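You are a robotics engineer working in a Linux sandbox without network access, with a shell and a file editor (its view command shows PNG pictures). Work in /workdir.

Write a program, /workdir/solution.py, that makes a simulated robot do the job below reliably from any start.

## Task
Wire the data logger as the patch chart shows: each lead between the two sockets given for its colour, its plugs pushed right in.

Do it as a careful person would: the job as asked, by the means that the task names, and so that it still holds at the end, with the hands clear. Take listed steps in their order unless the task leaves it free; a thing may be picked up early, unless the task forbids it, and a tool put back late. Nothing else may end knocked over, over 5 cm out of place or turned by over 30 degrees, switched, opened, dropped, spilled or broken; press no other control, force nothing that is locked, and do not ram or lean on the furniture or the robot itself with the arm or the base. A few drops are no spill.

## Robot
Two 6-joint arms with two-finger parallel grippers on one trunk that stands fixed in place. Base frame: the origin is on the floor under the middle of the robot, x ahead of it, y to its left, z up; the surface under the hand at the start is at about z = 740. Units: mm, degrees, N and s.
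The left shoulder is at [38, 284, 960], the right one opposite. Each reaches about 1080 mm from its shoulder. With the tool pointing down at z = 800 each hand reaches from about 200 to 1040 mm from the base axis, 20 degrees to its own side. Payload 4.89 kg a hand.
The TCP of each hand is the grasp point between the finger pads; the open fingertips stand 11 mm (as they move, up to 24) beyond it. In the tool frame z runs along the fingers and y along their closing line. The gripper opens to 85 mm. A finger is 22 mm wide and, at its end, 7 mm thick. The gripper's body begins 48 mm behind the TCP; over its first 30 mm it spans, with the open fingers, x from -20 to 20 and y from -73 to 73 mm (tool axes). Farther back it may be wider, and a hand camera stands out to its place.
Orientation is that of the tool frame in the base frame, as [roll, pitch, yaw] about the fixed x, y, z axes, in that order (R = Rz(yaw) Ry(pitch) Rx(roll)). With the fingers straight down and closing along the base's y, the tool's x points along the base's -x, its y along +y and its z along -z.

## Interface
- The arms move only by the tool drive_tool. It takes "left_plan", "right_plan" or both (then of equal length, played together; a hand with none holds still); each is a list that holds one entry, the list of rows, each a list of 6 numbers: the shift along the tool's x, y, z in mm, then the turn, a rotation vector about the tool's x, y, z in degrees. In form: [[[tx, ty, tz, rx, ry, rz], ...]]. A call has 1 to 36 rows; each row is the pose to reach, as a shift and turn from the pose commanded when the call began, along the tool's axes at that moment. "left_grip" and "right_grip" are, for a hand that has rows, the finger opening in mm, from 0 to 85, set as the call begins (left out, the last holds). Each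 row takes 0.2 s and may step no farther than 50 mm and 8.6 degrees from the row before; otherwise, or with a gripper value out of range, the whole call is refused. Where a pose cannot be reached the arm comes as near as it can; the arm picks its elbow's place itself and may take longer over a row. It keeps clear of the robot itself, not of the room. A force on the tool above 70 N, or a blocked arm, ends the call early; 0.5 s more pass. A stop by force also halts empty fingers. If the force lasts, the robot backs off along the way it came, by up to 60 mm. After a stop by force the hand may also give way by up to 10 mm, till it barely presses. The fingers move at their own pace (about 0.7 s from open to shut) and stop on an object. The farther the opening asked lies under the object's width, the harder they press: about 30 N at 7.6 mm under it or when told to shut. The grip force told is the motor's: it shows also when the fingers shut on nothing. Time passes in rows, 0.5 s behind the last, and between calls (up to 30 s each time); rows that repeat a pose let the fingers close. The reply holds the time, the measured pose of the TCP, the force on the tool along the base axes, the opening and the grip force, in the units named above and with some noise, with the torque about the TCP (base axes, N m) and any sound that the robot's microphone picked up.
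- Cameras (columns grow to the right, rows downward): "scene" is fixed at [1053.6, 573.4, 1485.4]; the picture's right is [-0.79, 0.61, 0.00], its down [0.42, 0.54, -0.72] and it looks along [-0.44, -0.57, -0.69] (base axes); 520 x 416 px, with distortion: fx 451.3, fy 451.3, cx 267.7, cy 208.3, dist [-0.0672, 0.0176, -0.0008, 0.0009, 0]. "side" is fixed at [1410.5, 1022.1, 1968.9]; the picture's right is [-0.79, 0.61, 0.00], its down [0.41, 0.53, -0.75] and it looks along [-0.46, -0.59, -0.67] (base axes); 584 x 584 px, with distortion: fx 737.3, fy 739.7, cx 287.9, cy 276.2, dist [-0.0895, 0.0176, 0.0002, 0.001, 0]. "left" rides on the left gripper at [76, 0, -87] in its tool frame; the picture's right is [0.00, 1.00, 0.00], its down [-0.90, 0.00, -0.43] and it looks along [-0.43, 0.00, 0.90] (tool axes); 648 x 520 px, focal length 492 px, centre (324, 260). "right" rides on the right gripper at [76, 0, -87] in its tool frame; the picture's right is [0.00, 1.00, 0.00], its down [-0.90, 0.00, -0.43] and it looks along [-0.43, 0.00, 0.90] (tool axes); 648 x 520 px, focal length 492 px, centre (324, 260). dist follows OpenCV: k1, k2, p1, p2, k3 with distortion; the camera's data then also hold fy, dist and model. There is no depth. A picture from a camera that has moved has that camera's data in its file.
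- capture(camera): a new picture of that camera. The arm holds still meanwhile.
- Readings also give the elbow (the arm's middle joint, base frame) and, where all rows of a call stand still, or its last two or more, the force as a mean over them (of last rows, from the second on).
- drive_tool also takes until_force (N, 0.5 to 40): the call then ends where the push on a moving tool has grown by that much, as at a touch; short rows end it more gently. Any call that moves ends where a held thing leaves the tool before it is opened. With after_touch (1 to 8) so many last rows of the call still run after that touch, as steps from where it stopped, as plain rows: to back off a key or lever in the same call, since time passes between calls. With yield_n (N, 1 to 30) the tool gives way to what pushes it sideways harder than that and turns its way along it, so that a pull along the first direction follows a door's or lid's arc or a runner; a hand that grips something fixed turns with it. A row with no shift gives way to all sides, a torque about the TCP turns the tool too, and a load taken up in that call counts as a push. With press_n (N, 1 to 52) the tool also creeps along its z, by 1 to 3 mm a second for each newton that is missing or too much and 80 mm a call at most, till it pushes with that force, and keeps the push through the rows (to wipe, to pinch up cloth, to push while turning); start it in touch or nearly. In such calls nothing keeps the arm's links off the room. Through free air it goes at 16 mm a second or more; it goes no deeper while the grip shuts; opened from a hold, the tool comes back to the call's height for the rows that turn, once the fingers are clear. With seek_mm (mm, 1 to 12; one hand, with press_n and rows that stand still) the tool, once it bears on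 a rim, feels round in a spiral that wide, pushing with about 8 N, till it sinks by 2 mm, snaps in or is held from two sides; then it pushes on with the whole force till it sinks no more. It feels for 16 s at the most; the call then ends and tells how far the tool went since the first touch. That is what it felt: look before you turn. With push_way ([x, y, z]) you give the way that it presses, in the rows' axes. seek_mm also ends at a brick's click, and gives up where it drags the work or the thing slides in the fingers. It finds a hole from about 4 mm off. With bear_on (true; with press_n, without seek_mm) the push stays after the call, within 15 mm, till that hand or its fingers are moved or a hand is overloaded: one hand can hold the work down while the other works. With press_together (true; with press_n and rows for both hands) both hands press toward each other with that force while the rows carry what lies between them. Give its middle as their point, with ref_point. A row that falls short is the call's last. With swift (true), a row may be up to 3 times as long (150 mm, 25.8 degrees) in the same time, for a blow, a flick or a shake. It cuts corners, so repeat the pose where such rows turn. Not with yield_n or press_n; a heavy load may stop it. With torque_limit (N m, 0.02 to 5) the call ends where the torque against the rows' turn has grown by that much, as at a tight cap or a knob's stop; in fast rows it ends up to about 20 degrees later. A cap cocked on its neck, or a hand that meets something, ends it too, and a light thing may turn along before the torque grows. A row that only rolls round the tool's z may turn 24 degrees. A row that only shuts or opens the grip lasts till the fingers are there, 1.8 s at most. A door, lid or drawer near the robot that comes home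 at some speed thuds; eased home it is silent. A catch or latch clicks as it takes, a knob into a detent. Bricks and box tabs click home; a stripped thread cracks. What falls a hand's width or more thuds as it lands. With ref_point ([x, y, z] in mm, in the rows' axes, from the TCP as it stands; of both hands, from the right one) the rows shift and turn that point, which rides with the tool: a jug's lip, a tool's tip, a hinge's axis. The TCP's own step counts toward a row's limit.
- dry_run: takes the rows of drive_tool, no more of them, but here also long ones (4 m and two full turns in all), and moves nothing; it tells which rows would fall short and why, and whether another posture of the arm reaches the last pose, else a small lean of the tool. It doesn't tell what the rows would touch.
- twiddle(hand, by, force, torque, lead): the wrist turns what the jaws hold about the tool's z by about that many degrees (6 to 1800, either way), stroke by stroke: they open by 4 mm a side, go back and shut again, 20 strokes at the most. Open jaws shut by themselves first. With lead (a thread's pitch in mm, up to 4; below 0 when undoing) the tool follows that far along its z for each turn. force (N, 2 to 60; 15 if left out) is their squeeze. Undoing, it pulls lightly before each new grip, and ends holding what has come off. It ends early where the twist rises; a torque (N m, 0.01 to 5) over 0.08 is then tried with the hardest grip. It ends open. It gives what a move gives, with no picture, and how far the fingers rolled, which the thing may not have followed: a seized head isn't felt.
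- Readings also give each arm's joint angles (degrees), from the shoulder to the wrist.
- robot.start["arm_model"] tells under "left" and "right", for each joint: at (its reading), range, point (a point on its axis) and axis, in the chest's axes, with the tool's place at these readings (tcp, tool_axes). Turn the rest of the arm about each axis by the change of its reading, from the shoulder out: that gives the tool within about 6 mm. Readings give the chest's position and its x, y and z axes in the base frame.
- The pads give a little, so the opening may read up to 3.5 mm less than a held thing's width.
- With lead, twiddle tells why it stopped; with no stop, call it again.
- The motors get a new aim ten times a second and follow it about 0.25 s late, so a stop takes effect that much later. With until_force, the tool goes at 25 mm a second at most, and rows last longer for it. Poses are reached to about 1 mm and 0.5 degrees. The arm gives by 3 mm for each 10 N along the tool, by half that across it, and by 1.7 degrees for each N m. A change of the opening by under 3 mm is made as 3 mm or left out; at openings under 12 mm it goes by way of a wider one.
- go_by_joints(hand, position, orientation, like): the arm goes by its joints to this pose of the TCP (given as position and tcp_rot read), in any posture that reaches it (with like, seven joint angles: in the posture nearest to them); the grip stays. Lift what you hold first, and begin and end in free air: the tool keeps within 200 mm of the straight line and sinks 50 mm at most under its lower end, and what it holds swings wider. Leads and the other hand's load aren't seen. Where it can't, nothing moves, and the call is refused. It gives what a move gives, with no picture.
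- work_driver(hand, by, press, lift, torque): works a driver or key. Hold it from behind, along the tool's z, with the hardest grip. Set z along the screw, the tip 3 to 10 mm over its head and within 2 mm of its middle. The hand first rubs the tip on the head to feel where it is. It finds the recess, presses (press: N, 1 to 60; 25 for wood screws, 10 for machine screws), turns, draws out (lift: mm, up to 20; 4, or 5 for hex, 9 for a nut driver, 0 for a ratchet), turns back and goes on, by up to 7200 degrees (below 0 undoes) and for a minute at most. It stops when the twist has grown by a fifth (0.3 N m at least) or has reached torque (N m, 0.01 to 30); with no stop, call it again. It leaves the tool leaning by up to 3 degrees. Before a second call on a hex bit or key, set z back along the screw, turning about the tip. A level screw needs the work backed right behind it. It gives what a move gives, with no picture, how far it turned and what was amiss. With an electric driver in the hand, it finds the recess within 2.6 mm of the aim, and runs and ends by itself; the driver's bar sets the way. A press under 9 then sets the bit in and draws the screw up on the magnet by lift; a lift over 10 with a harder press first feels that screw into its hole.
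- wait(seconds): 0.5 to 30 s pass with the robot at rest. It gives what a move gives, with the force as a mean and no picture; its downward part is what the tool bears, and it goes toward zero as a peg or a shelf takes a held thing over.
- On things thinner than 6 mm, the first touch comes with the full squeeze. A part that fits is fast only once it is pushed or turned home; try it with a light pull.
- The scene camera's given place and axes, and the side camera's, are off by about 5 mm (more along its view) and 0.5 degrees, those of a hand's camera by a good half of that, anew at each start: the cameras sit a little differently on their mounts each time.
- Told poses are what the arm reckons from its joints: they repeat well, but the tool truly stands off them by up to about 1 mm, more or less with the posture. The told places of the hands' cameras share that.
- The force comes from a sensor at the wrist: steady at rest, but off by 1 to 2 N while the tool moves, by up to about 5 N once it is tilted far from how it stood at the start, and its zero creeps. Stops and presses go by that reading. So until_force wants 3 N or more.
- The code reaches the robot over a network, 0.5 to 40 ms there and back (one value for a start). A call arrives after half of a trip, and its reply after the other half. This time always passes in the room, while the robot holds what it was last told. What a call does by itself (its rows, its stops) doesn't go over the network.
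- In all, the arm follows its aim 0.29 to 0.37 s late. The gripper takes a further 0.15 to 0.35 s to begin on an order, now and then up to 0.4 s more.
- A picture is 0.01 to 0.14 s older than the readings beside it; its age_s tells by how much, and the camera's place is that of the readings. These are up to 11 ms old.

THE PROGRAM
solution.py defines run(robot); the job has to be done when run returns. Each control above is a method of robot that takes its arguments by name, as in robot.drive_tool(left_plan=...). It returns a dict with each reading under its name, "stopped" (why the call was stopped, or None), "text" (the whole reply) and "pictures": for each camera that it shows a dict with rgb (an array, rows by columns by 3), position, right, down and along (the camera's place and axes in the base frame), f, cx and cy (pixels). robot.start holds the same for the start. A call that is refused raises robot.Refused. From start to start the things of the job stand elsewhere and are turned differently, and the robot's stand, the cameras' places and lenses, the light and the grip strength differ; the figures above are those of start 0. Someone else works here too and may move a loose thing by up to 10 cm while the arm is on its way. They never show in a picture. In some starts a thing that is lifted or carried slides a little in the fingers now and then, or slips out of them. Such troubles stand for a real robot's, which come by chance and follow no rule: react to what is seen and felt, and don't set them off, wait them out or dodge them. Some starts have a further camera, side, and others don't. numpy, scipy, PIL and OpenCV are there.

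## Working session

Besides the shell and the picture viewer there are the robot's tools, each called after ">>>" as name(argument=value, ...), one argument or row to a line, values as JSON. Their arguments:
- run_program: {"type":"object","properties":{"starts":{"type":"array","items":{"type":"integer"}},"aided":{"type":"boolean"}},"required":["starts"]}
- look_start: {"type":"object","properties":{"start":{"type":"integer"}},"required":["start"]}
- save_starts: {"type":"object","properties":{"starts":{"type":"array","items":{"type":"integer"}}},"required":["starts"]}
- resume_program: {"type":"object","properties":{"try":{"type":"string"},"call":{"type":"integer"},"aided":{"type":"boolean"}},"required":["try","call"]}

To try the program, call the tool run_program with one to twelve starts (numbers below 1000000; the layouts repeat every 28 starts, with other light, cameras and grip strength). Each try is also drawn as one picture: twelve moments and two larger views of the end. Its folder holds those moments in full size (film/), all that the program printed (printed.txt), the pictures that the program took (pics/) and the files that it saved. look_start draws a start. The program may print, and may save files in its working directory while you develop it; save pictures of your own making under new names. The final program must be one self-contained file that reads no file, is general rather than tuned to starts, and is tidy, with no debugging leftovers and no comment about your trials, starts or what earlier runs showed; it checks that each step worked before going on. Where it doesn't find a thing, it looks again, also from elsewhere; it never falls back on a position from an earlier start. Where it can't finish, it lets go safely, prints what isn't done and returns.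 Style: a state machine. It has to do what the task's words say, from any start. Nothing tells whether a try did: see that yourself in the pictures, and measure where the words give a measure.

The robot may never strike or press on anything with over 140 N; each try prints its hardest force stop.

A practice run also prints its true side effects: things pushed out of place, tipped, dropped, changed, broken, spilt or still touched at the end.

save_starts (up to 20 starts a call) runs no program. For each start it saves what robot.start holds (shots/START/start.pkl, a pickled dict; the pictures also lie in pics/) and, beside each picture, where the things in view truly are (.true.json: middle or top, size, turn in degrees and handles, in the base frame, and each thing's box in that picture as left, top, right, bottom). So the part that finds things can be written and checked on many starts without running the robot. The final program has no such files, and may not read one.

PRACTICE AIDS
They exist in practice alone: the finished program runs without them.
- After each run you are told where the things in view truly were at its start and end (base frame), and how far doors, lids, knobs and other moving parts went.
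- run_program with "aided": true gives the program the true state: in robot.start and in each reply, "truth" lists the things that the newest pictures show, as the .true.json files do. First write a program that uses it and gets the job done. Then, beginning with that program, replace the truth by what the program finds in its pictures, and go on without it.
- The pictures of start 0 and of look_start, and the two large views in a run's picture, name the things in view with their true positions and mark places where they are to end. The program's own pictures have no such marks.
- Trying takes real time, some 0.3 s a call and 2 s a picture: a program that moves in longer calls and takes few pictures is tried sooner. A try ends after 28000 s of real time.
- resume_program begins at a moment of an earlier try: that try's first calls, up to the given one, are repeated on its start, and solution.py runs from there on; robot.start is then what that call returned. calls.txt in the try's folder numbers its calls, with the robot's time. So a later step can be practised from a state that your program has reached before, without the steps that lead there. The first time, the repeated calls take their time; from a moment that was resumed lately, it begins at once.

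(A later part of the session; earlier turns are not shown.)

View /workdir/view/a.png

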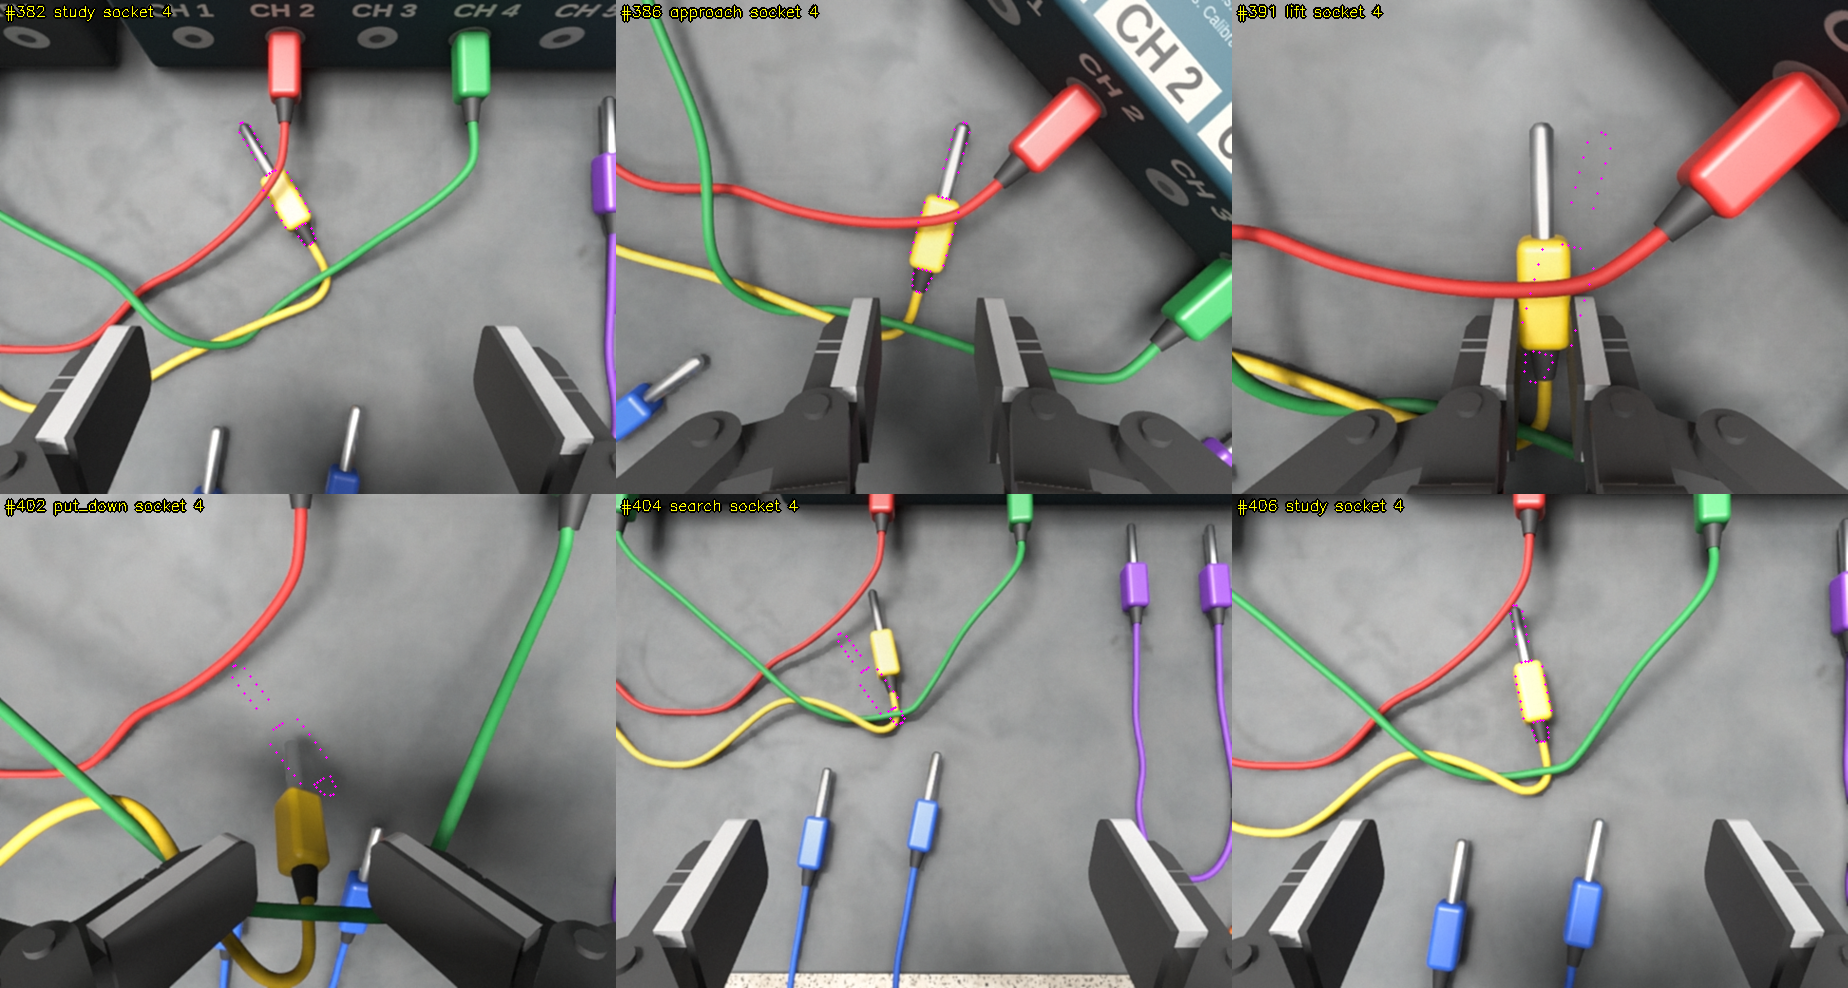

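```bash
cd /workdir; ls; wc -l src/*.py; cat src/a_head.py src/b_view.py src/c_row.py
```

```text
dev
pics
runs
shots
solution.py
src
start0
view
  113 src/a_head.py
  115 src/b_view.py
  138 src/c_row.py
  125 src/d_chart.py
  223 src/e_plug.py
  148 src/f_arm.py
  360 src/g_plan.py
  577 src/h_job.py
 1799 total
"""Wires the data logger as its patch chart shows.

A hand camera finds the row of sockets and reads the chart by comparing its words with the labels on the boxes.
Then plug after plug is looked for, gripped, measured in the hand, pushed home and checked.
Lengths are in mm, angles in degrees, forces in N; vectors are in the base frame unless their name says otherwise.
"""
import itertools
from collections import Counter
from dataclasses import dataclass, replace
from functools import cache, cached_property

import cv2
import numpy as np
from scipy.optimize import least_squares, linear_sum_assignment
from scipy.spatial.transform import Rotation

UP = np.array([0.0, 0.0, 1.0])
BENCH_Z = 740.0

# The boxes: sockets from left to right as one faces them, the logger's channels, and the sources from the ends inward.
SOCKET_STEPS = np.cumsum([0, 42, 42, 42, 76, 42, 42, 42, 42, 42, 42, 77, 42, 42], dtype=float)
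CHANNELS = range(4, 11)
SOURCES = (0, 1, 2, 3, 13, 12, 11)
SOCKET_HEIGHT, BOX_HEIGHT, BOX_DEPTH, BOX_END = 32.0, 64.0, 50.0, 34.0
RING_RADIUS, HOLE_RADIUS = 9.0, 3.5

# The chart: a drawn lead's length, the step from one to the next, and in these units the card with its stand.
CHART_UNITS = np.array([194.0, 35.0, 0.0])
CHART_CORNERS = np.array([(-0.64, -1.85, 0.0), (1.55, 8.7, 0.0)])

# A plug, along its axis from the front of its body: the pin ahead, the square body and the dark boot behind.
PIN, PIN_RADIUS = 30.0, 3.0
BODY, BODY_HALF, BODY_ROUND = 30.0, 7.0, 3.0
BOOT_END, BOOT_RADII = 40.0, (4.5, 2.8)
CORD, CORD_RADIUS = 340.0, 2.0
HUES = {"red": 0, "orange": 24, "yellow": 52, "green": 135, "blue": 218, "purple": 274}
COLOURS = (*HUES, "grey")

# An arm: the left shoulder from the chest, and the links from there to the TCP.
SHOULDER = np.array([60.0, 420.0, 0.0])
UPPER_ARM, FOREARM, WRIST_OFFSET, WRIST_LINK, TOOL_LENGTH = 425.0, 392.2, 133.3, 99.7, 242.0
LINK_RADIUS = 72.0

# The hand: its camera's place, and the picture's right, down and way ahead as columns, in the tool's axes.
CAMERA_PLACE = np.array([76.5, 0.0, -86.8])
CAMERA_AXES = np.array([[0.0, -0.903, -0.43], [1.0, 0.0, 0.0], [0.0, -0.43, 0.903]])
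CAMERA_TILT = 25.5

# The work: the last look over a plug, the pin's tip at the look before a socket, the opening that lets a plug go.
HOVER, AIM_OUT, AIM_UP, RELEASE = 65.0, 35.0, 22.0, 21.0

# Over the bench: the empty hand on its way, and the cord's end when a lead hangs free.
TRAVEL_HEIGHT, HANG_HEIGHT = 115.0, 480.0

# Out from the boxes: how far the loop of a plugged-in lead reaches, how far out a plug may be laid, the bench's edge.
LOOP_REACH, OUTMOST, BENCH_EDGE = 160.0, 275.0, 300.0

# The gap that counts as pushed right in, and how often a lead is taken up before it is given up.
HOME_GAP, MOST_ATTEMPTS = 0.9, 30


def fingertip(opening):
    """How far the fingertips stand beyond the TCP."""
    return float(np.interp(opening, (0, 14, 28, 45, 65, 85), (24.0, 24.0, 23.5, 22.0, 18.0, 11.0)))


# ---------------------------------------------------------------- geometry

def unit(vector):
    vector = np.asarray(vector, float)
    return vector / np.maximum(np.linalg.norm(vector, axis=-1, keepdims=True), 1e-9)


def length(vector):
    return float(np.linalg.norm(vector))


def turn(axis, degrees):
    return Rotation.from_rotvec(unit(axis) * degrees, degrees=True).as_matrix()


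def angle_between(first, second):
    """The angle between two orientations."""
    return float(np.degrees(Rotation.from_matrix(first.T @ second).magnitude()))


def heading(vector):
    return float(np.degrees(np.arctan2(vector[1], vector[0])))


def direction(degrees):
    """The level unit vector of a heading."""
    radians = np.radians(degrees)
    return np.stack([np.cos(radians), np.sin(radians), 0 * radians], axis=-1)


def wrap(degrees):
    return (degrees + 180.0) % 360.0 - 180.0


def level_axes(forward):
    """Columns: the given direction, its left and its up."""
    forward = unit(forward)
    left = unit(np.cross(UP, forward))
    return np.stack([forward, left, np.cross(forward, left)], axis=-1)


def tool_axes(forward, pitch, roll=0.0):
    """Fingers down and closing across `forward`, camera ahead; then pitched forward and rolled about `forward`."""
    axes = level_axes(forward)
    return axes @ turn([1, 0, 0], roll) @ turn([0, 1, 0], -pitch) @ np.diag([1.0, -1.0, -1.0])


# ---------------------------------------------------------------- pictures

class View:
    """A hand camera's picture. `mount` corrects the told place: a shift and a turn in the camera's own axes."""

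    def __init__(self, picture, mount=np.zeros(6), opening=85.0):
        self.rgb, self.opening = np.asarray(picture["rgb"], np.float32), opening
        self.focus, self.centre = picture["f"], np.array([picture["cx"], picture["cy"]]) - 0.5
        self.told_position = np.asarray(picture["position"], float)
        self.told_axes = Rotation.from_matrix(
            np.column_stack([picture["right"], picture["down"], picture["along"]])).as_matrix()
        self.remount(mount)

    def remount(self, mount):
        self.position = self.told_position + self.told_axes @ mount[:3]
        self.axes = self.told_axes @ Rotation.from_rotvec(mount[3:], degrees=True).as_matrix()

    def project(self, points):
        local = (points - self.position) @ self.axes
        return self.centre + self.focus * local[..., :2] / np.maximum(local[..., 2:], 1.0)

    def shows(self, points, margin=2):
        pixels = self.project(points)
        return np.all((pixels >= margin) & (pixels < np.array(self.rgb.shape[1::-1]) - 1 - margin), axis=-1)

    def hides(self, points):
        """Whether the hand's own fingers stand before points."""
        tool = self.told_axes @ CAMERA_AXES.T
        eye, rays = CAMERA_PLACE + (self.position - self.told_position) @ tool, (points - self.position) @ tool
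        hidden = np.zeros(points.shape[:-1], bool)
        for x in np.linspace(-12, 12, 7):
            _, y, z = np.moveaxis(eye + rays * (x - eye[0]) / np.minimum(rays[..., :1], -1e-6), -1, 0)
            back, aside = fingertip(self.opening) - z, np.abs(y) - self.opening / 2
            hidden |= (back > 0) & (aside > -1) & (aside < 13 + np.maximum(0.6 * back, 2.5 * (back - 35)))
        return hidden

    def rays(self, pixels):
        flat = (np.asarray(pixels, float) - self.centre) / self.focus
        return np.concatenate([flat, np.ones_like(flat[..., :1])], axis=-1) @ self.axes.T

    def on_level(self, pixels, z):
        rays = self.rays(pixels)
        return self.position + rays * (z - self.position[2]) / np.minimum(rays[..., 2:], -1e-3)

    def sample(self, image, points):
        """The image's values at points in space."""
        return sample(image, self.project(points))

    @cached_property
    def tones(self):
        """The colours on a scale where an edge is as strong in the shade as in the light."""
        return np.log(cv2.GaussianBlur(self.rgb, (0, 0), 0.8) + 30.0)

    @cached_property
    def edges(self):
        """For each pixel, how clearly an edge passes, as a vector at twice the angle of its normal."""
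        dx, dy = (cv2.Sobel(self.tones, cv2.CV_32F, *order, scale=1 / 8) for order in ((1, 0), (0, 1)))
        xx, yy, xy = (dx * dx).sum(axis=2), (dy * dy).sum(axis=2), (dx * dy).sum(axis=2)
        return cv2.GaussianBlur(np.dstack([xx - yy, 2 * xy]) / (xx + yy + 0.04 ** 2)[..., None], (0, 0), 1.0)

    @cached_property
    def balanced(self):
        """The colours without the cast, which shows on the grey things that fill most of a picture."""
        pixels = self.rgb[::4, ::4].reshape(-1, 3)
        pale = pixels[(pixels.min(axis=1) > np.maximum(40, 0.75 * pixels.max(axis=1))) & (pixels.max(axis=1) < 250)]
        cast = np.median(pale / pale.mean(axis=1, keepdims=True), axis=0) if len(pale) > 500 else np.ones(3)
        smooth = cv2.GaussianBlur(self.rgb, (0, 0), 0.6)
        return (smooth / (1 + (cast - 1) * np.clip((255 - smooth.min(axis=2, keepdims=True)) / 15, 0, 1))).astype("f4")

    @cached_property
    def light(self):
        return self.tones.max(axis=2)

    @cached_property
    def vivid(self):
        """From 0 where a pixel is grey to 1 where it has a strong colour."""
        top = self.balanced.max(axis=2)
        spread = (top - self.balanced.min(axis=2)) / np.interp(top, (0, 235, 255), (25, 260, 170)).astype("f4")
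        return np.clip((spread - 0.12) / 0.18, 0, 1)

    @cached_property
    def nearest_hue(self):
        hue = cv2.cvtColor(self.balanced, cv2.COLOR_RGB2HSV)[..., :1]
        return np.abs(wrap(hue - np.array(list(HUES.values()), np.float32))).argmin(axis=2)

    def painted(self, colour):
        """From 0 to 1, how surely a pixel has this colour; none is surely grey."""
        return self.vivid * (self.nearest_hue == COLOURS.index(colour))

    def foreign(self, colour):
        """From 0 to 1, how surely a pixel has another lead's colour; a highlight shifts the hue and doesn't count."""
        return (self.vivid - self.painted(colour)) * (self.rgb.min(axis=2) < 150)

    @cached_property
    def glare(self):
        """1 where the picture is too bright to show anything."""
        return cv2.GaussianBlur((self.rgb.min(axis=2) > 235).astype(np.float32), (0, 0), 1.0) ** 3


def sample(image, pixels):
    flat = pixels.reshape(-1, 2).astype(np.float32)
    count = len(flat)
    flat = np.resize(flat, (-(-count // 1024), 1024, 2))
    values = cv2.remap(image, flat, None, cv2.INTER_LINEAR, borderMode=cv2.BORDER_REPLICATE)
    return values.reshape(-1, *image.shape[2:])[:count].reshape(pixels.shape[:-1] + image.shape[2:])


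def grid(origin, across, down, columns, rows):
    """Points of a plane, as an array of rows by columns."""
    return origin + np.multiply.outer(rows, down)[:, None] + np.multiply.outer(columns, across)[None]


def peak_shift(before, peak, after):
    """Where a parabola through three values has its top, from the middle one."""
    return np.clip(0.5 * (before - after) / np.minimum(before - 2 * peak + after, -1e-9), -1, 1)


# ---------------------------------------------------------------- the row of sockets

@dataclass
class Row:
    """The first socket's middle, and the heading of the way into the sockets."""
    first: np.ndarray
    yaw: float

    @property
    def inward(self):
        return direction(self.yaw)

    @property
    def rightward(self):
        return np.cross(self.inward, UP)

    @property
    def sockets(self):
        return self.first + np.outer(SOCKET_STEPS, self.rightward)

    @property
    def bench(self):
        return self.first[2] - SOCKET_HEIGHT

    def point(self, along, out, height):
        """A place given along the row, out from its front and over the bench."""
        return self.first + along * self.rightward - out * self.inward + (height - SOCKET_HEIGHT) * UP

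    def along(self, points):
        return (points - self.first) @ self.rightward

    def out(self, points):
        return (self.first - points) @ self.inward

    def distance(self, points):
        """How far points lie from the block that the boxes make together."""
        local = np.stack([self.along(points), self.out(points), points[..., 2] - self.bench], axis=-1)
        nearest = np.clip(local, (-BOX_END, -BOX_DEPTH, 0), (SOCKET_STEPS[-1] + BOX_END, 0, BOX_HEIGHT))
        return np.linalg.norm(local - nearest, axis=-1)

    def hides(self, points, eye):
        """Whether the boxes stand between the eye and points."""
        rays = (eye - points) / (eye[2] - points[..., 2:])
        return np.any([self.distance(points + rays * rise) < 2 for rise in range(0, 64, 8)], axis=0)


def ring_spots(view):
    """Pixels at the middle of light ovals with a dark hole."""
    grey = cv2.GaussianBlur(view.rgb.mean(axis=2), (0, 0), 0.6)
    spots = []
    for level in np.geomspace(30, 220, 16):
        outlines, tree = cv2.findContours((grey > level).astype(np.uint8), cv2.RETR_CCOMP, cv2.CHAIN_APPROX_NONE)
        for outline, (_, _, child, _) in zip(outlines, tree[0] if outlines else []):
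            if child < 0 or tree[0][child][0] >= 0 or not 16 < len(outline) < 300:
                continue
            middle, (short, long), _ = cv2.fitEllipse(outline)
            area, hole = cv2.contourArea(outline), outlines[child][:, 0]
            if (abs(area / (np.pi * short * long / 4 + 1) - 1) < 0.08 and long < 2.5 * short
                    and cv2.contourArea(hole) < 0.45 * area and length(hole.mean(axis=0) - middle) < 0.12 * long
                    and all(length(spot - middle) > 4 for spot in spots)):
                spots.append(np.array(middle))
    return np.reshape(spots, (-1, 2))


def find_row(view):
    """The row that explains most rings in a picture, or None where too few fit."""
    spots = view.on_level(ring_spots(view), BENCH_Z + SOCKET_HEIGHT)
    best, most = None, 8
    for first, second in itertools.permutations(spots, 2):
        span = length(second - first)
        if (second - first) @ view.axes[:, 0] < 0 or not 110 < span < 140:
            continue
        for start in SOCKET_STEPS:
            places = first + np.outer(SOCKET_STEPS - start, second - first) / 126.0
            gaps = np.linalg.norm(places[:, None] - spots, axis=2)
            found = gaps.min(axis=1) < 6
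            if found.sum() > most:
                best, most = (SOCKET_STEPS[found], spots[gaps.argmin(axis=1)[found]]), found.sum()
    if best is None:
        return None
    way, first = np.polyfit(*best, 1)
    return Row(view.position + (first - view.position) / length(way), heading(np.cross(UP, way)))


def measure_rings(view, row, reach=6.0):
    """For each socket whose ring shows within `reach` of where the row has it: the pixel of its middle."""
    step, half = 0.25, RING_RADIUS + 2
    radii = np.hypot(*np.meshgrid(*[np.arange(-half, half + step / 2, step)] * 2))
    pattern = cv2.GaussianBlur(((radii < RING_RADIUS) & (radii > HOLE_RADIUS)).astype(np.float32), (0, 0), 2)
    offsets = np.arange(-half - reach, half + reach + step / 2, step)
    grey, found = view.rgb.mean(axis=2), {}
    for index, socket in enumerate(row.sockets):
        facing = unit(socket - view.position) @ row.inward
        if facing < 0.2 or not view.shows(grid(socket, row.rightward, UP, [-half, half], [-half, half])).all():
            continue
        patch = view.sample(grey, grid(socket, row.rightward, -UP, offsets, offsets))
        fit = cv2.matchTemplate(patch, pattern, cv2.TM_CCOEFF_NORMED)
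        down, across = np.unravel_index(fit.argmax(), fit.shape)
        if fit.max() > 0.8 and 0 < min(down, across) and max(down, across) < len(fit) - 1:
            shift = np.array([across + peak_shift(*fit[down, across - 1:across + 2]),
                              down + peak_shift(*fit[down - 1:down + 2, across])]) * step - reach
            found[index] = view.project(socket + shift[0] * row.rightward - shift[1] * UP)
    return found


def fit_row(sightings, row, mount, free_row=True):
    """Fits the row and the camera's mount to the rings seen in several pictures; each may be a little misplaced."""
    def unpack(values):
        return (Row(values[:3], values[3]) if free_row else row), values[4:10], values[10:].reshape(-1, 6)

    def misfit(values):
        trial, trial_mount, slips = unpack(values)
        errors = [trial_mount / [5, 5, 7, 0.6, 0.6, 0.6], (slips / [0.4, 0.4, 0.4, 0.05, 0.05, 0.05]).ravel()]
        for (view, rings), slip in zip(sightings, slips):
            view.remount(trial_mount + slip)
            errors.append((view.project(trial.sockets[list(rings)]) - list(rings.values())).ravel() / 0.25)
        return np.concatenate(errors)

    start = np.concatenate([row.first, [row.yaw], mount, np.zeros(6 * len(sightings))])
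    row, mount, _ = unpack(least_squares(misfit, start, loss="soft_l1", f_scale=2.0, max_nfev=30).x)
    for view, _ in sightings:
        view.remount(mount)
    return row, mount


def row_nearby(view, row):
    """The row as this picture has it, which takes out the small error of the arm's posture."""
    rings = measure_rings(view, row, 4.0)
    if not rings:
        return row

    def misfit(shift):
        errors = view.project(row.sockets[list(rings)] + shift) - list(rings.values())
        return np.concatenate([errors.ravel() / 0.8, shift / [1.5, 1.0, 0.8]])

    return Row(row.first + least_squares(misfit, np.zeros(3), loss="soft_l1", f_scale=2.0).x, row.yaw)
```

```bash
cd /workdir; cat src/f_arm.py src/g_plan.py
```

```text
# ---------------------------------------------------------------- the arms

@dataclass
class Pose:
    """The TCP and the tool's axes. Both may be stacks."""
    position: np.ndarray
    axes: np.ndarray

    def shifted(self, step):
        return Pose(self.position + step, self.axes)

    def place(self, points):
        """Points given in the tool's axes, in the base frame."""
        return self.position[..., None, :] + points @ np.swapaxes(self.axes, -1, -2)

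    def pick(self, index):
        return Pose(self.position[index], self.axes[index])

    def toward(self, other, share):
        swing = Rotation.from_matrix(self.axes.T @ other.axes).as_rotvec()
        return Pose(self.position + share * (other.position - self.position),
                    self.axes @ Rotation.from_rotvec(share * swing).as_matrix())

    def held(self, plug):
        """A plug in the tool's axes."""
        return Plug((plug.front - self.position) @ self.axes, self.axes.T @ plug.axes, plug.colour)

    def holding(self, held):
        """A held plug in the base frame."""
        return Plug(self.position + self.axes @ held.front, self.axes @ held.axes, held.colour)


def pose_that_puts(held, front, axes):
    """The pose that brings a held plug's front and axes there."""
    tool = axes @ held.axes.T
    return Pose(front - tool @ held.front, tool)


def viewing_pose(target, distance, way, tilt):
    """The pose whose camera looks at the target, along the heading `way` and tilted from straight down."""
    axes = tool_axes(direction(way), tilt + CAMERA_TILT)
    return Pose(target - axes @ (distance * CAMERA_AXES[:, 2] + CAMERA_PLACE), axes)


@dataclass
class Posture:
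    """An arm's joints from the elbow to the hand, its spare reach, and the turn and lean of its last joint."""
    joints: np.ndarray
    spare: np.ndarray
    twist: np.ndarray
    lean: np.ndarray


class Arm:
    def __init__(self, robot, name):
        self.robot, self.name, self.side = robot, name, 1 if name == "left" else -1
        self.shoulder = np.array(robot.start["chest position"]) + SHOULDER * [1, self.side, 1]
        self.mount, self.calibrated, self.stopped, self.snapped = np.zeros(6), False, "", False
        self.read(robot.start)
        self.aim = self.pose

    def read(self, reply):
        axes = Rotation.from_euler("xyz", reply[f"{self.name}_tcp_rot"], degrees=True).as_matrix()
        self.pose = Pose(np.array(reply[f"{self.name}_position"], float), axes)
        self.width = reply[f"{self.name}_gripper_width"]

    def posture(self, pose):
        along = pose.axes[..., 2]
        hand = pose.position - TOOL_LENGTH * along
        flat = (hand - self.shoulder) * [1, 1, 0]
        offset = np.arcsin(np.minimum(WRIST_OFFSET / np.linalg.norm(flat, axis=-1, keepdims=True), 1.0))
        ahead = unit(flat) * np.cos(offset) + self.side * np.cross(UP, unit(flat)) * np.sin(offset)
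        aside = np.cross(UP, ahead)
        link = unit(np.cross(along, aside))
        wrist = hand - WRIST_LINK * link + self.side * WRIST_OFFSET * aside
        span = np.linalg.norm(wrist - self.shoulder, axis=-1, keepdims=True)
        near = np.minimum((UPPER_ARM ** 2 + span ** 2 - FOREARM ** 2) / (2 * span), UPPER_ARM)
        line = unit(wrist - self.shoulder)
        elbow = self.shoulder + near * line + np.sqrt(UPPER_ARM ** 2 - near ** 2) * np.cross(line, aside)
        joints = np.stack([elbow, wrist, hand - WRIST_LINK * link, hand], axis=-2)
        twist = np.degrees(np.arctan2((link * pose.axes[..., 1]).sum(-1), -(link * pose.axes[..., 0]).sum(-1)))
        return Posture(joints, UPPER_ARM + FOREARM - span[..., 0], twist, np.abs((along * aside).sum(-1)))

    def reaches(self, pose, spare=5.0):
        posture = self.posture(pose)
        return ((posture.spare > spare) & (posture.spare < 580) & (np.abs(posture.twist) < 168)
                & (posture.lean < 0.99) & (posture.joints[..., 2].min(axis=-1) > BENCH_Z + 85))

    def drive(self, poses, grip=None, **options):
        """Plays poses as rows; False if the call was stopped. Afterwards the arm is taken to be at its aim."""
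        rows = [[*((pose.position - self.aim.position) @ self.aim.axes),
                 *Rotation.from_matrix(self.aim.axes.T @ pose.axes).as_rotvec(degrees=True)] for pose in poses]
        options[f"{self.name}_plan"] = [np.round(rows, 3).tolist()]
        if grip is not None:
            options[f"{self.name}_grip"] = float(grip)
        reply = self.robot.drive_tool(**options)
        self.read(reply)
        self.aim, self.stopped = self.pose, reply["stopped"] or ""
        self.snapped |= "snap" in reply["text"]
        return not self.stopped

    def path(self, start, end, pace):
        """Rows between two poses, turning the way that keeps the last joint off its stop."""
        swing = self.posture(start).twist - self.posture(end).twist
        if abs(swing) > 120:
            middle = Pose((start.position + end.position) / 2, turn(UP, swing / 2) @ start.axes)
            return self.path(start, middle, pace) + self.path(middle, end, pace)
        count = int(max(length(end.position - start.position) / pace, angle_between(start.axes, end.axes) / 7)) + 1
        return [self.drawn_in(start.toward(end, index / count)) for index in range(1, count)] + [end]

    def drawn_in(self, pose):
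        """The pose, or the nearest one within reach."""
        posture = self.posture(pose)
        return pose.shifted(max(2.0 - posture.spare, 0.0) * unit(self.shoulder - posture.joints[1]))

    def move(self, *stations, pace=40.0, **options):
        """Goes from station to station; False if it was stopped on the way."""
        rows = [row for start, end in zip((self.aim, *stations), stations) for row in self.path(start, end, pace)]
        while rows:
            count = next((index for index, row in enumerate(rows)
                          if index == 34 or angle_between(self.aim.axes, row.axes) > 120), len(rows))
            part, rows = rows[:count], rows[count:]
            if not self.drive(part + part[-1:], **options):
                return False
            if rows:
                rows = self.path(self.aim, rows[0], pace) + rows[1:]
        return True

    def push(self, way, distance, **options):
        """Aims so far along a way that the arm's give makes a force, then lets the force go."""
        end = self.aim.shifted(distance * way)
        if self.move(end, pace=3, **options):
            self.aim = end
        self.move(self.pose)

    def settle(self, pose):
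        """Takes out what a move has left of its way."""
        for _ in range(2):
            if length(self.pose.position - pose.position) > 0.7 or angle_between(self.pose.axes, pose.axes) > 0.6:
                self.move(pose)

    def grip(self, opening):
        self.drive([self.aim] * 4, grip=opening)

    def look(self):
        return View(self.robot.capture(camera=self.name)["pictures"][self.name], self.mount, self.width)


# ---------------------------------------------------------------- planning

@cache
def hand_points(opening):
    """Points on the skin of the hand and its camera, in the tool's axes."""
    half, tip = opening / 2, fingertip(opening)
    sections = np.array([(-200, 45, 45), (-80, 38, 45), (-78, 20, 65 + 0.1 * opening), (-48, 20, 58 + 0.18 * opening),
                         (tip - 54, 16, min(half + 40, 73)), (tip - 46, 14, min(half + 33, 73)),
                         (tip - 37, 11, half + 15), (tip - 8, 11, half + 12.5), (tip, 11, half + 7)])
    points = []
    for z in np.concatenate([np.arange(-200, -80, 30), np.linspace(-80, tip, 18)]):
        thick, wide = (np.interp(z, sections[:, 0], sections[:, column]) for column in (1, 2))
        points += [(x, y, z) for x in (-thick, 0, thick) for y in (-wide, -0.6 * wide, 0.6 * wide, wide)]
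    camera = CAMERA_PLACE + np.array(list(itertools.product((-24, 0, 24), repeat=3))) + [0, 0, -12]
    return np.concatenate([points, camera])


class Workplace:
    """What the arms have to keep clear of: the bench, the boxes, the chart and the plugs that are in."""

    def __init__(self, row):
        self.row, self.card, self.seated = row, None, set()

    def standing(self, gap=0.0):
        """The plugs that are in, drawn out by `gap`."""
        return [Plug(self.row.sockets[socket] - gap * self.row.inward, level_axes(self.row.inward))
                for socket in self.seated]

    def lying(self, view):
        """The loose plugs in a picture."""
        middles = [view.on_level(view.project(plug.at(-BODY / 2)), self.row.bench + BODY_HALF)
                   for plug in self.standing()]
        return [plug for plug in find_plugs(view, self.row)
                if all(length(plug.at(-BODY / 2) - middle) > 14 for middle in middles)]

    def room(self, arm, pose):
        """How far the forearm and the wrist stay from the boxes and the chart."""
        joints = arm.posture(pose).joints
        links = np.linspace(joints[..., :-1, :], joints[..., 1:, :], 10)
        return np.min([thing.distance(links).min(axis=(0, -1)) for thing in (self.row, self.card) if thing],
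                      axis=0) - LINK_RADIUS

    def fits(self, arm, pose, opening, socket=None, spare=5.0):
        points = pose.place(hand_points(round(opening)))
        touching = (self.row.distance(points) < 1.5) | (points[..., 2] < self.row.bench)
        if self.card:
            touching |= self.card.distance(points) < 25
        along, out = self.row.along(points), self.row.out(points)
        for index in self.seated - {socket}:
            distance = np.hypot(along - SOCKET_STEPS[index], points[..., 2] - self.row.first[2])
            touching |= (distance < np.where(out < BODY + 2, 10.0, 5.0)) & (out < BOOT_END + 4)
        return arm.reaches(pose, spare) & (self.room(arm, pose) > 0) & ~touching.any(axis=-1)

    def seat(self, arm, held, socket, gap=0.0, start=(PIN + AIM_OUT, AIM_UP)):
        """The axes in which the arm best brings a held plug from `start` (out, up) to within `gap` of home, or None."""
        rolls = np.arange(-20.0, 56.0, 2.0)
        axes = level_axes(self.row.inward) @ Rotation.from_euler("x", rolls[:, None], degrees=True).as_matrix()
        good, spare = np.ones(len(rolls), bool), np.inf
        for out, height in ((gap, 0), (PIN + 3, 0), start):
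            pose = pose_that_puts(held, self.row.sockets[socket] - out * self.row.inward + height * UP, axes)
            good &= self.fits(arm, pose, RELEASE if out == gap else 2 * BODY_HALF, socket, spare=3.0)
            spare = np.minimum(spare, np.minimum(arm.posture(pose).spare, 10 + self.room(arm, pose)))
        costs = np.where(good, np.abs(rolls) + 0.6 * np.maximum(30 - spare, 0), np.inf)
        return axes[costs.argmin()] if good.any() else None


@dataclass(frozen=True)
class Grasp:
    """Where along a lying plug the fingers pinch, how the tool stands to it, and how high the fingertips stay."""
    along: float
    pitch: float
    yaw: float = 0.0
    roll: float = 0.0
    lift: float = 1.3

    @property
    def on_body(self):
        return -BODY < self.along < 0

    @property
    def on_cord(self):
        return self.along < -BOOT_END

    @property
    def skew(self):
        return abs(wrap(2 * self.yaw) / 2)

    @property
    def opening(self):
        return (RELEASE if self.on_body else 14) + 0.36 * self.skew

    @property
    def exact(self):
        """Whether it holds the plug well enough to put it into a socket."""
        return -BODY < self.along < -17 and abs(self.yaw) <= 30 and self.roll == 0 and 15 <= self.pitch <= 40

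    def pose(self, plug):
        forward, tip = direction(heading(plug.forward) + self.yaw), fingertip(self.opening)
        axes, slope = tool_axes(forward, self.pitch, self.roll), np.tan(np.radians(self.pitch)) + 1e-6
        pinch = (min(6 / slope, 22 * np.hypot(1, slope) - 6 * slope) - 6 * slope) / 2
        position = plug.at(self.along) - pinch * forward - axes @ [-11, 0, tip]
        dip = abs(axes[2, 1]) * (self.opening / 2 + 7)
        return Pose(position + (self.lift + dip - BODY_HALF) * UP, axes)

    def held(self, plug):
        """The plug in the tool's axes, once the fingers have turned it straight."""
        axes = turn(UP, self.yaw if abs(self.yaw) < 90 else wrap(self.yaw + 180)) @ plug.axes
        return self.pose(plug).held(Plug(plug.at(self.along) - self.along * axes[:, 0], axes, plug.colour))


def all_grasps(cord):
    """Each grasp with what speaks against it, clutter aside; `cord` holds the places where the cord can be taken."""
    pitches = {30: 0.0, 22: 0.2, 15: 0.35, 40: 0.3, 50: 0.6, 8: 0.5}
    for (along, cost), pitch, yaw, roll, lift in itertools.product(
            {-21: 0.0, -25: 0.4, -12: 0.3}.items(), pitches, (0, 15, -15, 30, -30, 45, -45, 180, 155, -155),
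            (0, 14), (1.3, 5.0)):
        grasp = Grasp(along, pitch, yaw, roll, lift)
        yield grasp, cost + pitches[pitch] + (grasp.skew / 32) ** 2 + roll / 12 + 0.4 * (lift > 2) + abs(yaw) // 90
    for along, pitch, yaw in itertools.product((16, 23, *cord), (8, 20, 30), (0, 20, -20, 180)):
        grasp = Grasp(along, pitch, yaw, lift=1.3 if along > 0 else 0.2)
        yield grasp, 1.2 + max(-along, 0) / 70 + pitch / 40 + grasp.skew / 30 + abs(yaw) // 90


def trace_cord(view, plug, own, other):
    """Points on the plug's cord, 5 mm apart, as far as it can be followed. `own` and `other` are pictures of cords."""
    bends = np.array([0, 6, -6, 14, -14, 25, -25])
    paths = (plug.at(-BOOT_END) - 3 * UP)[None, None]
    ways, scores = np.array([heading(-plug.forward)]), np.zeros(1)
    for _ in range(36):
        ways = (ways[:, None] + bends).ravel()
        paths = np.repeat(paths, len(bends), axis=0)
        ends = paths[:, -1] + 5 * direction(ways)
        found = np.maximum(view.sample(own, ends), 0.6 * view.sample(other, ends)) * view.shows(ends)
        scores = (scores[:, None] - (bends / 40) ** 2).ravel() + found
        order = np.argsort(-scores)
        distinct = np.unique(np.round(np.column_stack([ends, ways / 8])[order]), axis=0, return_index=True)[1]
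        best = order[np.sort(distinct)[:150]]
        paths, ways, scores = np.concatenate([paths, ends[:, None]], axis=1)[best], ways[best], scores[best]
    lost = (np.maximum(view.sample(own, paths[0]), view.sample(other, paths[0])) < 0.25) | ~view.shows(paths[0])
    gaps = np.flatnonzero(np.convolve(lost, np.ones(4), "valid") > 3.5)
    return paths[0, :max(gaps[0], 2)] if len(gaps) else paths[0]


class Clutter:
    """What a picture shows around a lying plug: its own cord, other plugs, and cords beside or across it."""

    def __init__(self, view, plug, others=()):
        self.view, self.plug, self.others = view, plug, others
        self.scale = scale = view.focus / (view.position[2] - plug.front[2])
        disc = cv2.getStructuringElement(cv2.MORPH_ELLIPSE, (2 * round(3.5 * scale) + 1,) * 2)
        ridges = np.clip((cv2.morphologyEx(view.light, cv2.MORPH_TOPHAT, disc) - 0.06) / 0.12, 0, 1)
        self.foreign = self.thick(view.foreign(plug.colour))
        self.own = self.thick(ridges * (1 - view.vivid) if plug.colour == "grey" else view.painted(plug.colour))
        self.strand = trace_cord(view, plug, self.own, self.foreign)
        rest = np.maximum(view.vivid, 0.7 * ridges) * (1 - self.silhouette(scale))
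        self.cords = np.maximum(self.thick(rest), self.foreign)

    def thick(self, image):
        """Weakens what is thinner than a cord."""
        return cv2.blur(image, (round(2.5 * self.scale) | 1,) * 2)

    def touching(self, row):
        """The colours of the cords that cross the plug's cord."""
        seen = np.flatnonzero(self.view.sample(self.own, self.strand) > 0.5)
        strand = self.strand[:seen.max(initial=0) + 1]
        around = strand[:, None] + 3.5 * direction(np.arange(0, 360, 30))
        around = around[row.out(around) < BENCH_EDGE + 30]
        return {colour for colour in HUES if colour != self.plug.colour and len(around)
                and self.view.sample(self.thick(self.view.painted(colour)) * self.foreign, around).max() > 0.7}

    def silhouette(self, scale):
        """1 on the plug and its cord."""
        mask = np.zeros(self.view.light.shape, np.float32)
        for ends, half in (((0, -BODY), BODY_HALF - 1), ((PIN, -BOOT_END), PIN_RADIUS)):
            corners = np.array(list(itertools.product(ends, (-half, half), (-half, half))), float)
            hull = cv2.convexHull(np.round(self.view.project(self.plug.place(corners))).astype(np.int32))
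            cv2.fillConvexPoly(mask, hull, 1.0)
            cv2.polylines(mask, [hull], True, 1.0, round(4 * scale) + 1)
        return cv2.polylines(mask, [np.round(self.view.project(self.strand)).astype(np.int32)], False, 1.0,
                             round(9 * scale))

    @cached_property
    def crossings(self):
        """The places along the plug where a cord lies over it."""
        places = np.arange(-BOOT_END, PIN)
        half = np.where((places > -BODY) & (places < 0), BODY_HALF, PIN_RADIUS)
        on, beside = ([self.plug.place(np.column_stack([places, side * wide, half])) for side in sides]
                      for wide, sides in ((half - 2, (-1, 0, 1)), (half + 5, (-1, 1))))
        nearby = cv2.dilate(self.view.sample(self.cords, np.array(beside)), np.ones((1, 13), np.uint8))
        return places[(self.view.sample(self.foreign, np.array(on)).max(axis=0) > 0.7) | (nearby.min(axis=0) > 0.6)]

    @cached_property
    def handles(self):
        """For places on the cord, the plug as it would lie if the cord ran straight from there."""
        handles = {}
        for index in range(2, len(self.strand) - 2, 2):
            if self.view.sample(self.own, self.strand[index - 1:index + 2]).min() > 0.5:
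                along, axes = -BOOT_END - 5 * index, level_axes(self.strand[index - 2] - self.strand[index + 2])
                handles[along] = Plug(self.strand[index] + 3 * UP - along * axes[:, 0], axes, self.plug.colour)
        return handles

    def cord_at(self, points):
        """How surely a cord lies at each of these points."""
        unseen = 0.3 * (~self.view.shows(points) | self.view.hides(points))
        return np.maximum(self.view.sample(self.cords, points), unseen)

    def against(self, grasp, pose):
        """The cost of what the fingers would land on, or shut on besides the plug."""
        tip, half = fingertip(grasp.opening), grasp.opening / 2
        local = np.array([(x, y, tip - back) for x in np.linspace(-11, 11, 7) for back in (0, 4, 9, 16, 24)
                          for y in np.linspace(-1, 1, 15) * (half + (8 if back < 8 else 12.5))])
        points = pose.place(local)
        heights, between = points[:, 2] - self.plug.front[2] + BODY_HALF, np.abs(local[:, 1]) < half
        cords = self.cord_at(points) * np.where(heights < 4.5, 7.0, np.where(between, 3.0, 1.5)) * (heights < 20)
        crossed = np.any((self.crossings - grasp.along < 12) & (self.crossings - grasp.along > -16))
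        return 9 * crossed + 12 * any(other.over(points, 1.0).any() for other in self.others) + cords.max()


@dataclass
class Pick:
    """An arm and a grasp, the plug as the grasp takes it to lie, and whether it can go straight into its socket."""
    arm: Arm
    grasp: Grasp
    plug: Plug
    direct: bool

    @property
    def pose(self):
        return self.grasp.pose(self.plug)


def inserting_arm(place, arms, socket):
    """The first of the arms that can put a plug into this socket, or None."""
    plug = Plug(np.zeros(3), np.eye(3))
    return next((arm for arm in arms for pitch in (30, 22, 15, 40)
                 if place.seat(arm, Grasp(-21, pitch).held(plug), socket) is not None), None)


def choose_pick(place, arms, clutter, socket, inserter, tried):
    """The best way to take a plug up, or None. Without a socket it is only to be moved."""
    @cache
    def seats(pitch, along, lift):
        return place.seat(inserter, Grasp(along, pitch, lift=lift).held(clutter.plug), socket) is not None

    grasps, costs = zip(*all_grasps(clutter.handles))
    plugs = [clutter.handles.get(grasp.along, clutter.plug) for grasp in grasps]
    poses = [grasp.pose(plug) for grasp, plug in zip(grasps, plugs)]
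    stack = Pose(np.array([pose.position for pose in poses]), np.array([pose.axes for pose in poses]))
    options = []
    for arm in arms:
        posture = arm.posture(stack)
        for index in np.flatnonzero(arm.reaches(stack, 3.0) & (arm.side * posture.twist < 75)):
            grasp = grasps[index]
            direct = (socket is not None and arm is inserter and grasp.exact
                      and seats(grasp.pitch, grasp.along, grasp.lift))
            cost = costs[index] + 3.0 * (not direct) + 4.0 * (arm is not arms[0] and not direct)
            cost += max(15 - posture.spare[index], 0) / 10
            cost += sum(1.5 * (abs(old.along - grasp.along) < 6) + 0.5 * (old.pitch == grasp.pitch)
                        + 2.0 * (old == grasp) for old in tried)
            options.append((cost, Pick(arm, grasp, plugs[index], direct), poses[index]))
    best, least = None, np.inf
    for cost, pick, pose in sorted(options, key=lambda option: option[0]):
        if cost >= least:
            break
        cost += clutter.against(pick.grasp, pose)
        if cost < least and all(place.fits(pick.arm, step, pick.grasp.opening, spare=3.0)
                                for step in (pose, above(pose, HOVER))):
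            best, least = pick, cost
    return best


def above(pose, distance):
    """The pose drawn back, between straight up and back along the fingers."""
    return pose.shifted(distance * unit(UP - pose.axes[:, 2]))


def cord_between_fingers(plug, view, grasp):
    """Whether another lead's cord lies on the part of the plug that the fingers hold."""
    top = plug.place(np.array([(x, y, BODY_HALF) for x in np.arange(-12, 13) + grasp.along for y in np.arange(-5, 6)]))
    return np.mean(view.sample(view.foreign(plug.colour), top) > 0.8) > 0.12


def resting_places(row, alongs, outs, yaws):
    """Plugs lying at all these places, and a row (along, out, yaw) for each."""
    steps = np.array(list(itertools.product(alongs, outs, yaws)), float)
    axes = level_axes(direction(row.yaw + steps[:, 2]))
    return Plug(row.point(steps[:, :1], steps[:, 1:2] + BODY, BODY_HALF) + BODY * axes[..., 0], axes), steps.T


def stretch_costs(rests, takers):
    """How hard plugs are to reach for the takers, of whom the first is preferred."""
    poses = pose_that_puts(Grasp(-21, 22).held(Plug(np.zeros(3), np.eye(3))), rests.front, rests.axes)
    return np.min([np.where(taker.reaches(poses), 3.0 * rank + np.maximum(70 - taker.posture(poses).spare, 0) / 50,
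                            np.inf) for rank, taker in enumerate(takers)], axis=0)


def clutter_costs(rests, clutter):
    """What lies where these plugs would lie, where the fingers would land, and where their cords would run."""
    def patch(xs, ys):
        return rests.place(np.array(list(itertools.product(np.arange(*xs, 3), np.arange(*ys, 3), [-4.0]))))

    costs = (3 * clutter.cord_at(patch((-34, -4), (-21, 22))).max(axis=-1)
             + 2 * clutter.cord_at(patch((-43, 31), (-6, 7))).max(axis=-1)
             + 1.5 * clutter.view.sample(clutter.foreign, patch((-90, -43), (-3, 4))).max(axis=-1))
    spine = np.array([(x, 0, 0) for x in np.arange(-BOOT_END, PIN + 1, 10)])
    for other in clutter.others:
        apart = np.linalg.norm(rests.place(spine)[:, :, None] - other.place(spine), axis=-1).min(axis=(1, 2))
        costs += np.clip(42 - apart, 0, 25) / 3
    return costs


def choose_rest(place, pick, takers, clutter, anchors, waiting):
    """A free place for the picked plug where one of the takers gets it well, or None.

    A plug that is laid aside goes beyond the loops, near its mate, and leaves room for those `waiting` on its left.
    """
    row, plug = place.row, clutter.plug
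    here = row.along(plug.at(-BODY))
    alongs = here + np.arange(-760, 761, 8)
    rests, (along, out, yaw) = resting_places(row, alongs[(alongs > -60) & (alongs < min(here + 240, 710))],
                                              (70, 100, 130, 160, 190, 212, 230), (0, 15, -15, 35, -35, 65, -65))
    poses = pose_that_puts(pick.grasp.held(pick.plug), rests.front + UP, rests.axes)
    swing = np.abs(pick.arm.posture(poses).twist - pick.arm.posture(pick.pose).twist)
    good = place.fits(pick.arm, poses, RELEASE) & (row.out(rests.at(-BOOT_END)) < OUTMOST) & (swing < 170)
    costs = stretch_costs(rests, takers)
    if waiting is None:
        costs = 4 * costs + np.abs(out - 160) / 200
    else:
        leftmost = np.min(along[good & (out == 212) & (np.abs(yaw) < 40) & (costs < 1.2)], initial=here + 100)
        costs += np.abs(out - 212) / 100 + 5.0 * (row.out(rests.at(PIN)) < LOOP_REACH + 15)
        costs += np.maximum(leftmost + 44 * waiting - along, 0) / 15
    for mate in (other for other in clutter.others if other.colour == plug.colour):
        costs += (out > 180) * np.maximum(np.abs(along - row.along(mate.at(-BODY))) - 110, 0) / 20
    for anchor in anchors:
        good &= np.linalg.norm(rests.at(-BOOT_END) - anchor, axis=1) < CORD - 50
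    costs += swing / 200 + np.abs(along - here) / 50 + (yaw / 50) ** 2 + clutter_costs(rests, clutter)
    costs = np.where(good, costs, np.inf)
    return replace(rests.pick(costs.argmin()), colour=plug.colour) if np.isfinite(costs.min()) else None


def choose_landing(row, takers, clutter, first, second):
    """A roomy place for a dangling plug, near its own socket and on that side of its mate's."""
    rests, (along, out, _) = resting_places(row, np.arange(0, 680, 8), (100, 130, 160, 190, 205), (0, 30, -30))
    first, second = SOCKET_STEPS[[first, second]]
    costs = 1.5 * np.minimum(stretch_costs(rests, takers), 10) + clutter_costs(rests, clutter)
    costs += np.abs(out - 170) / 100 + np.abs(along - second) / 100
    costs += np.maximum(np.hypot(along - first, out) - (CORD - 70), 0) / 20
    costs += np.maximum(60 - (along - first) * np.sign(second - first), 0) / 50
    return replace(rests.pick(3 * costs.reshape(-1, 3).mean(axis=1).argmin()), colour=clutter.plug.colour)


def hanging_pose(place, arm, held, point, way=0.0):
    """The pose, nose up, that lets a held plug's cord hang from a point; turned and shifted as the reach asks."""
    shift, yaw, nose = np.array(list(itertools.product(range(0, 300, 20), (-35, 0, 20, 35, 50), (25, 40, 0))), float).T
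    axes = level_axes(direction(place.row.yaw + yaw)) @ Rotation.from_euler("y", -nose[:, None], True).as_matrix()
    poses = pose_that_puts(held, point + np.outer(shift, place.row.rightward) + (BOOT_END + 25) * axes[..., 0], axes)
    costs = 3 * shift + np.abs(yaw - way) + np.abs(nose - 25) + 1e4 * ~place.fits(arm, poses, 2 * BODY_HALF, spare=10)
    return poses.pick(costs.argmin())
```

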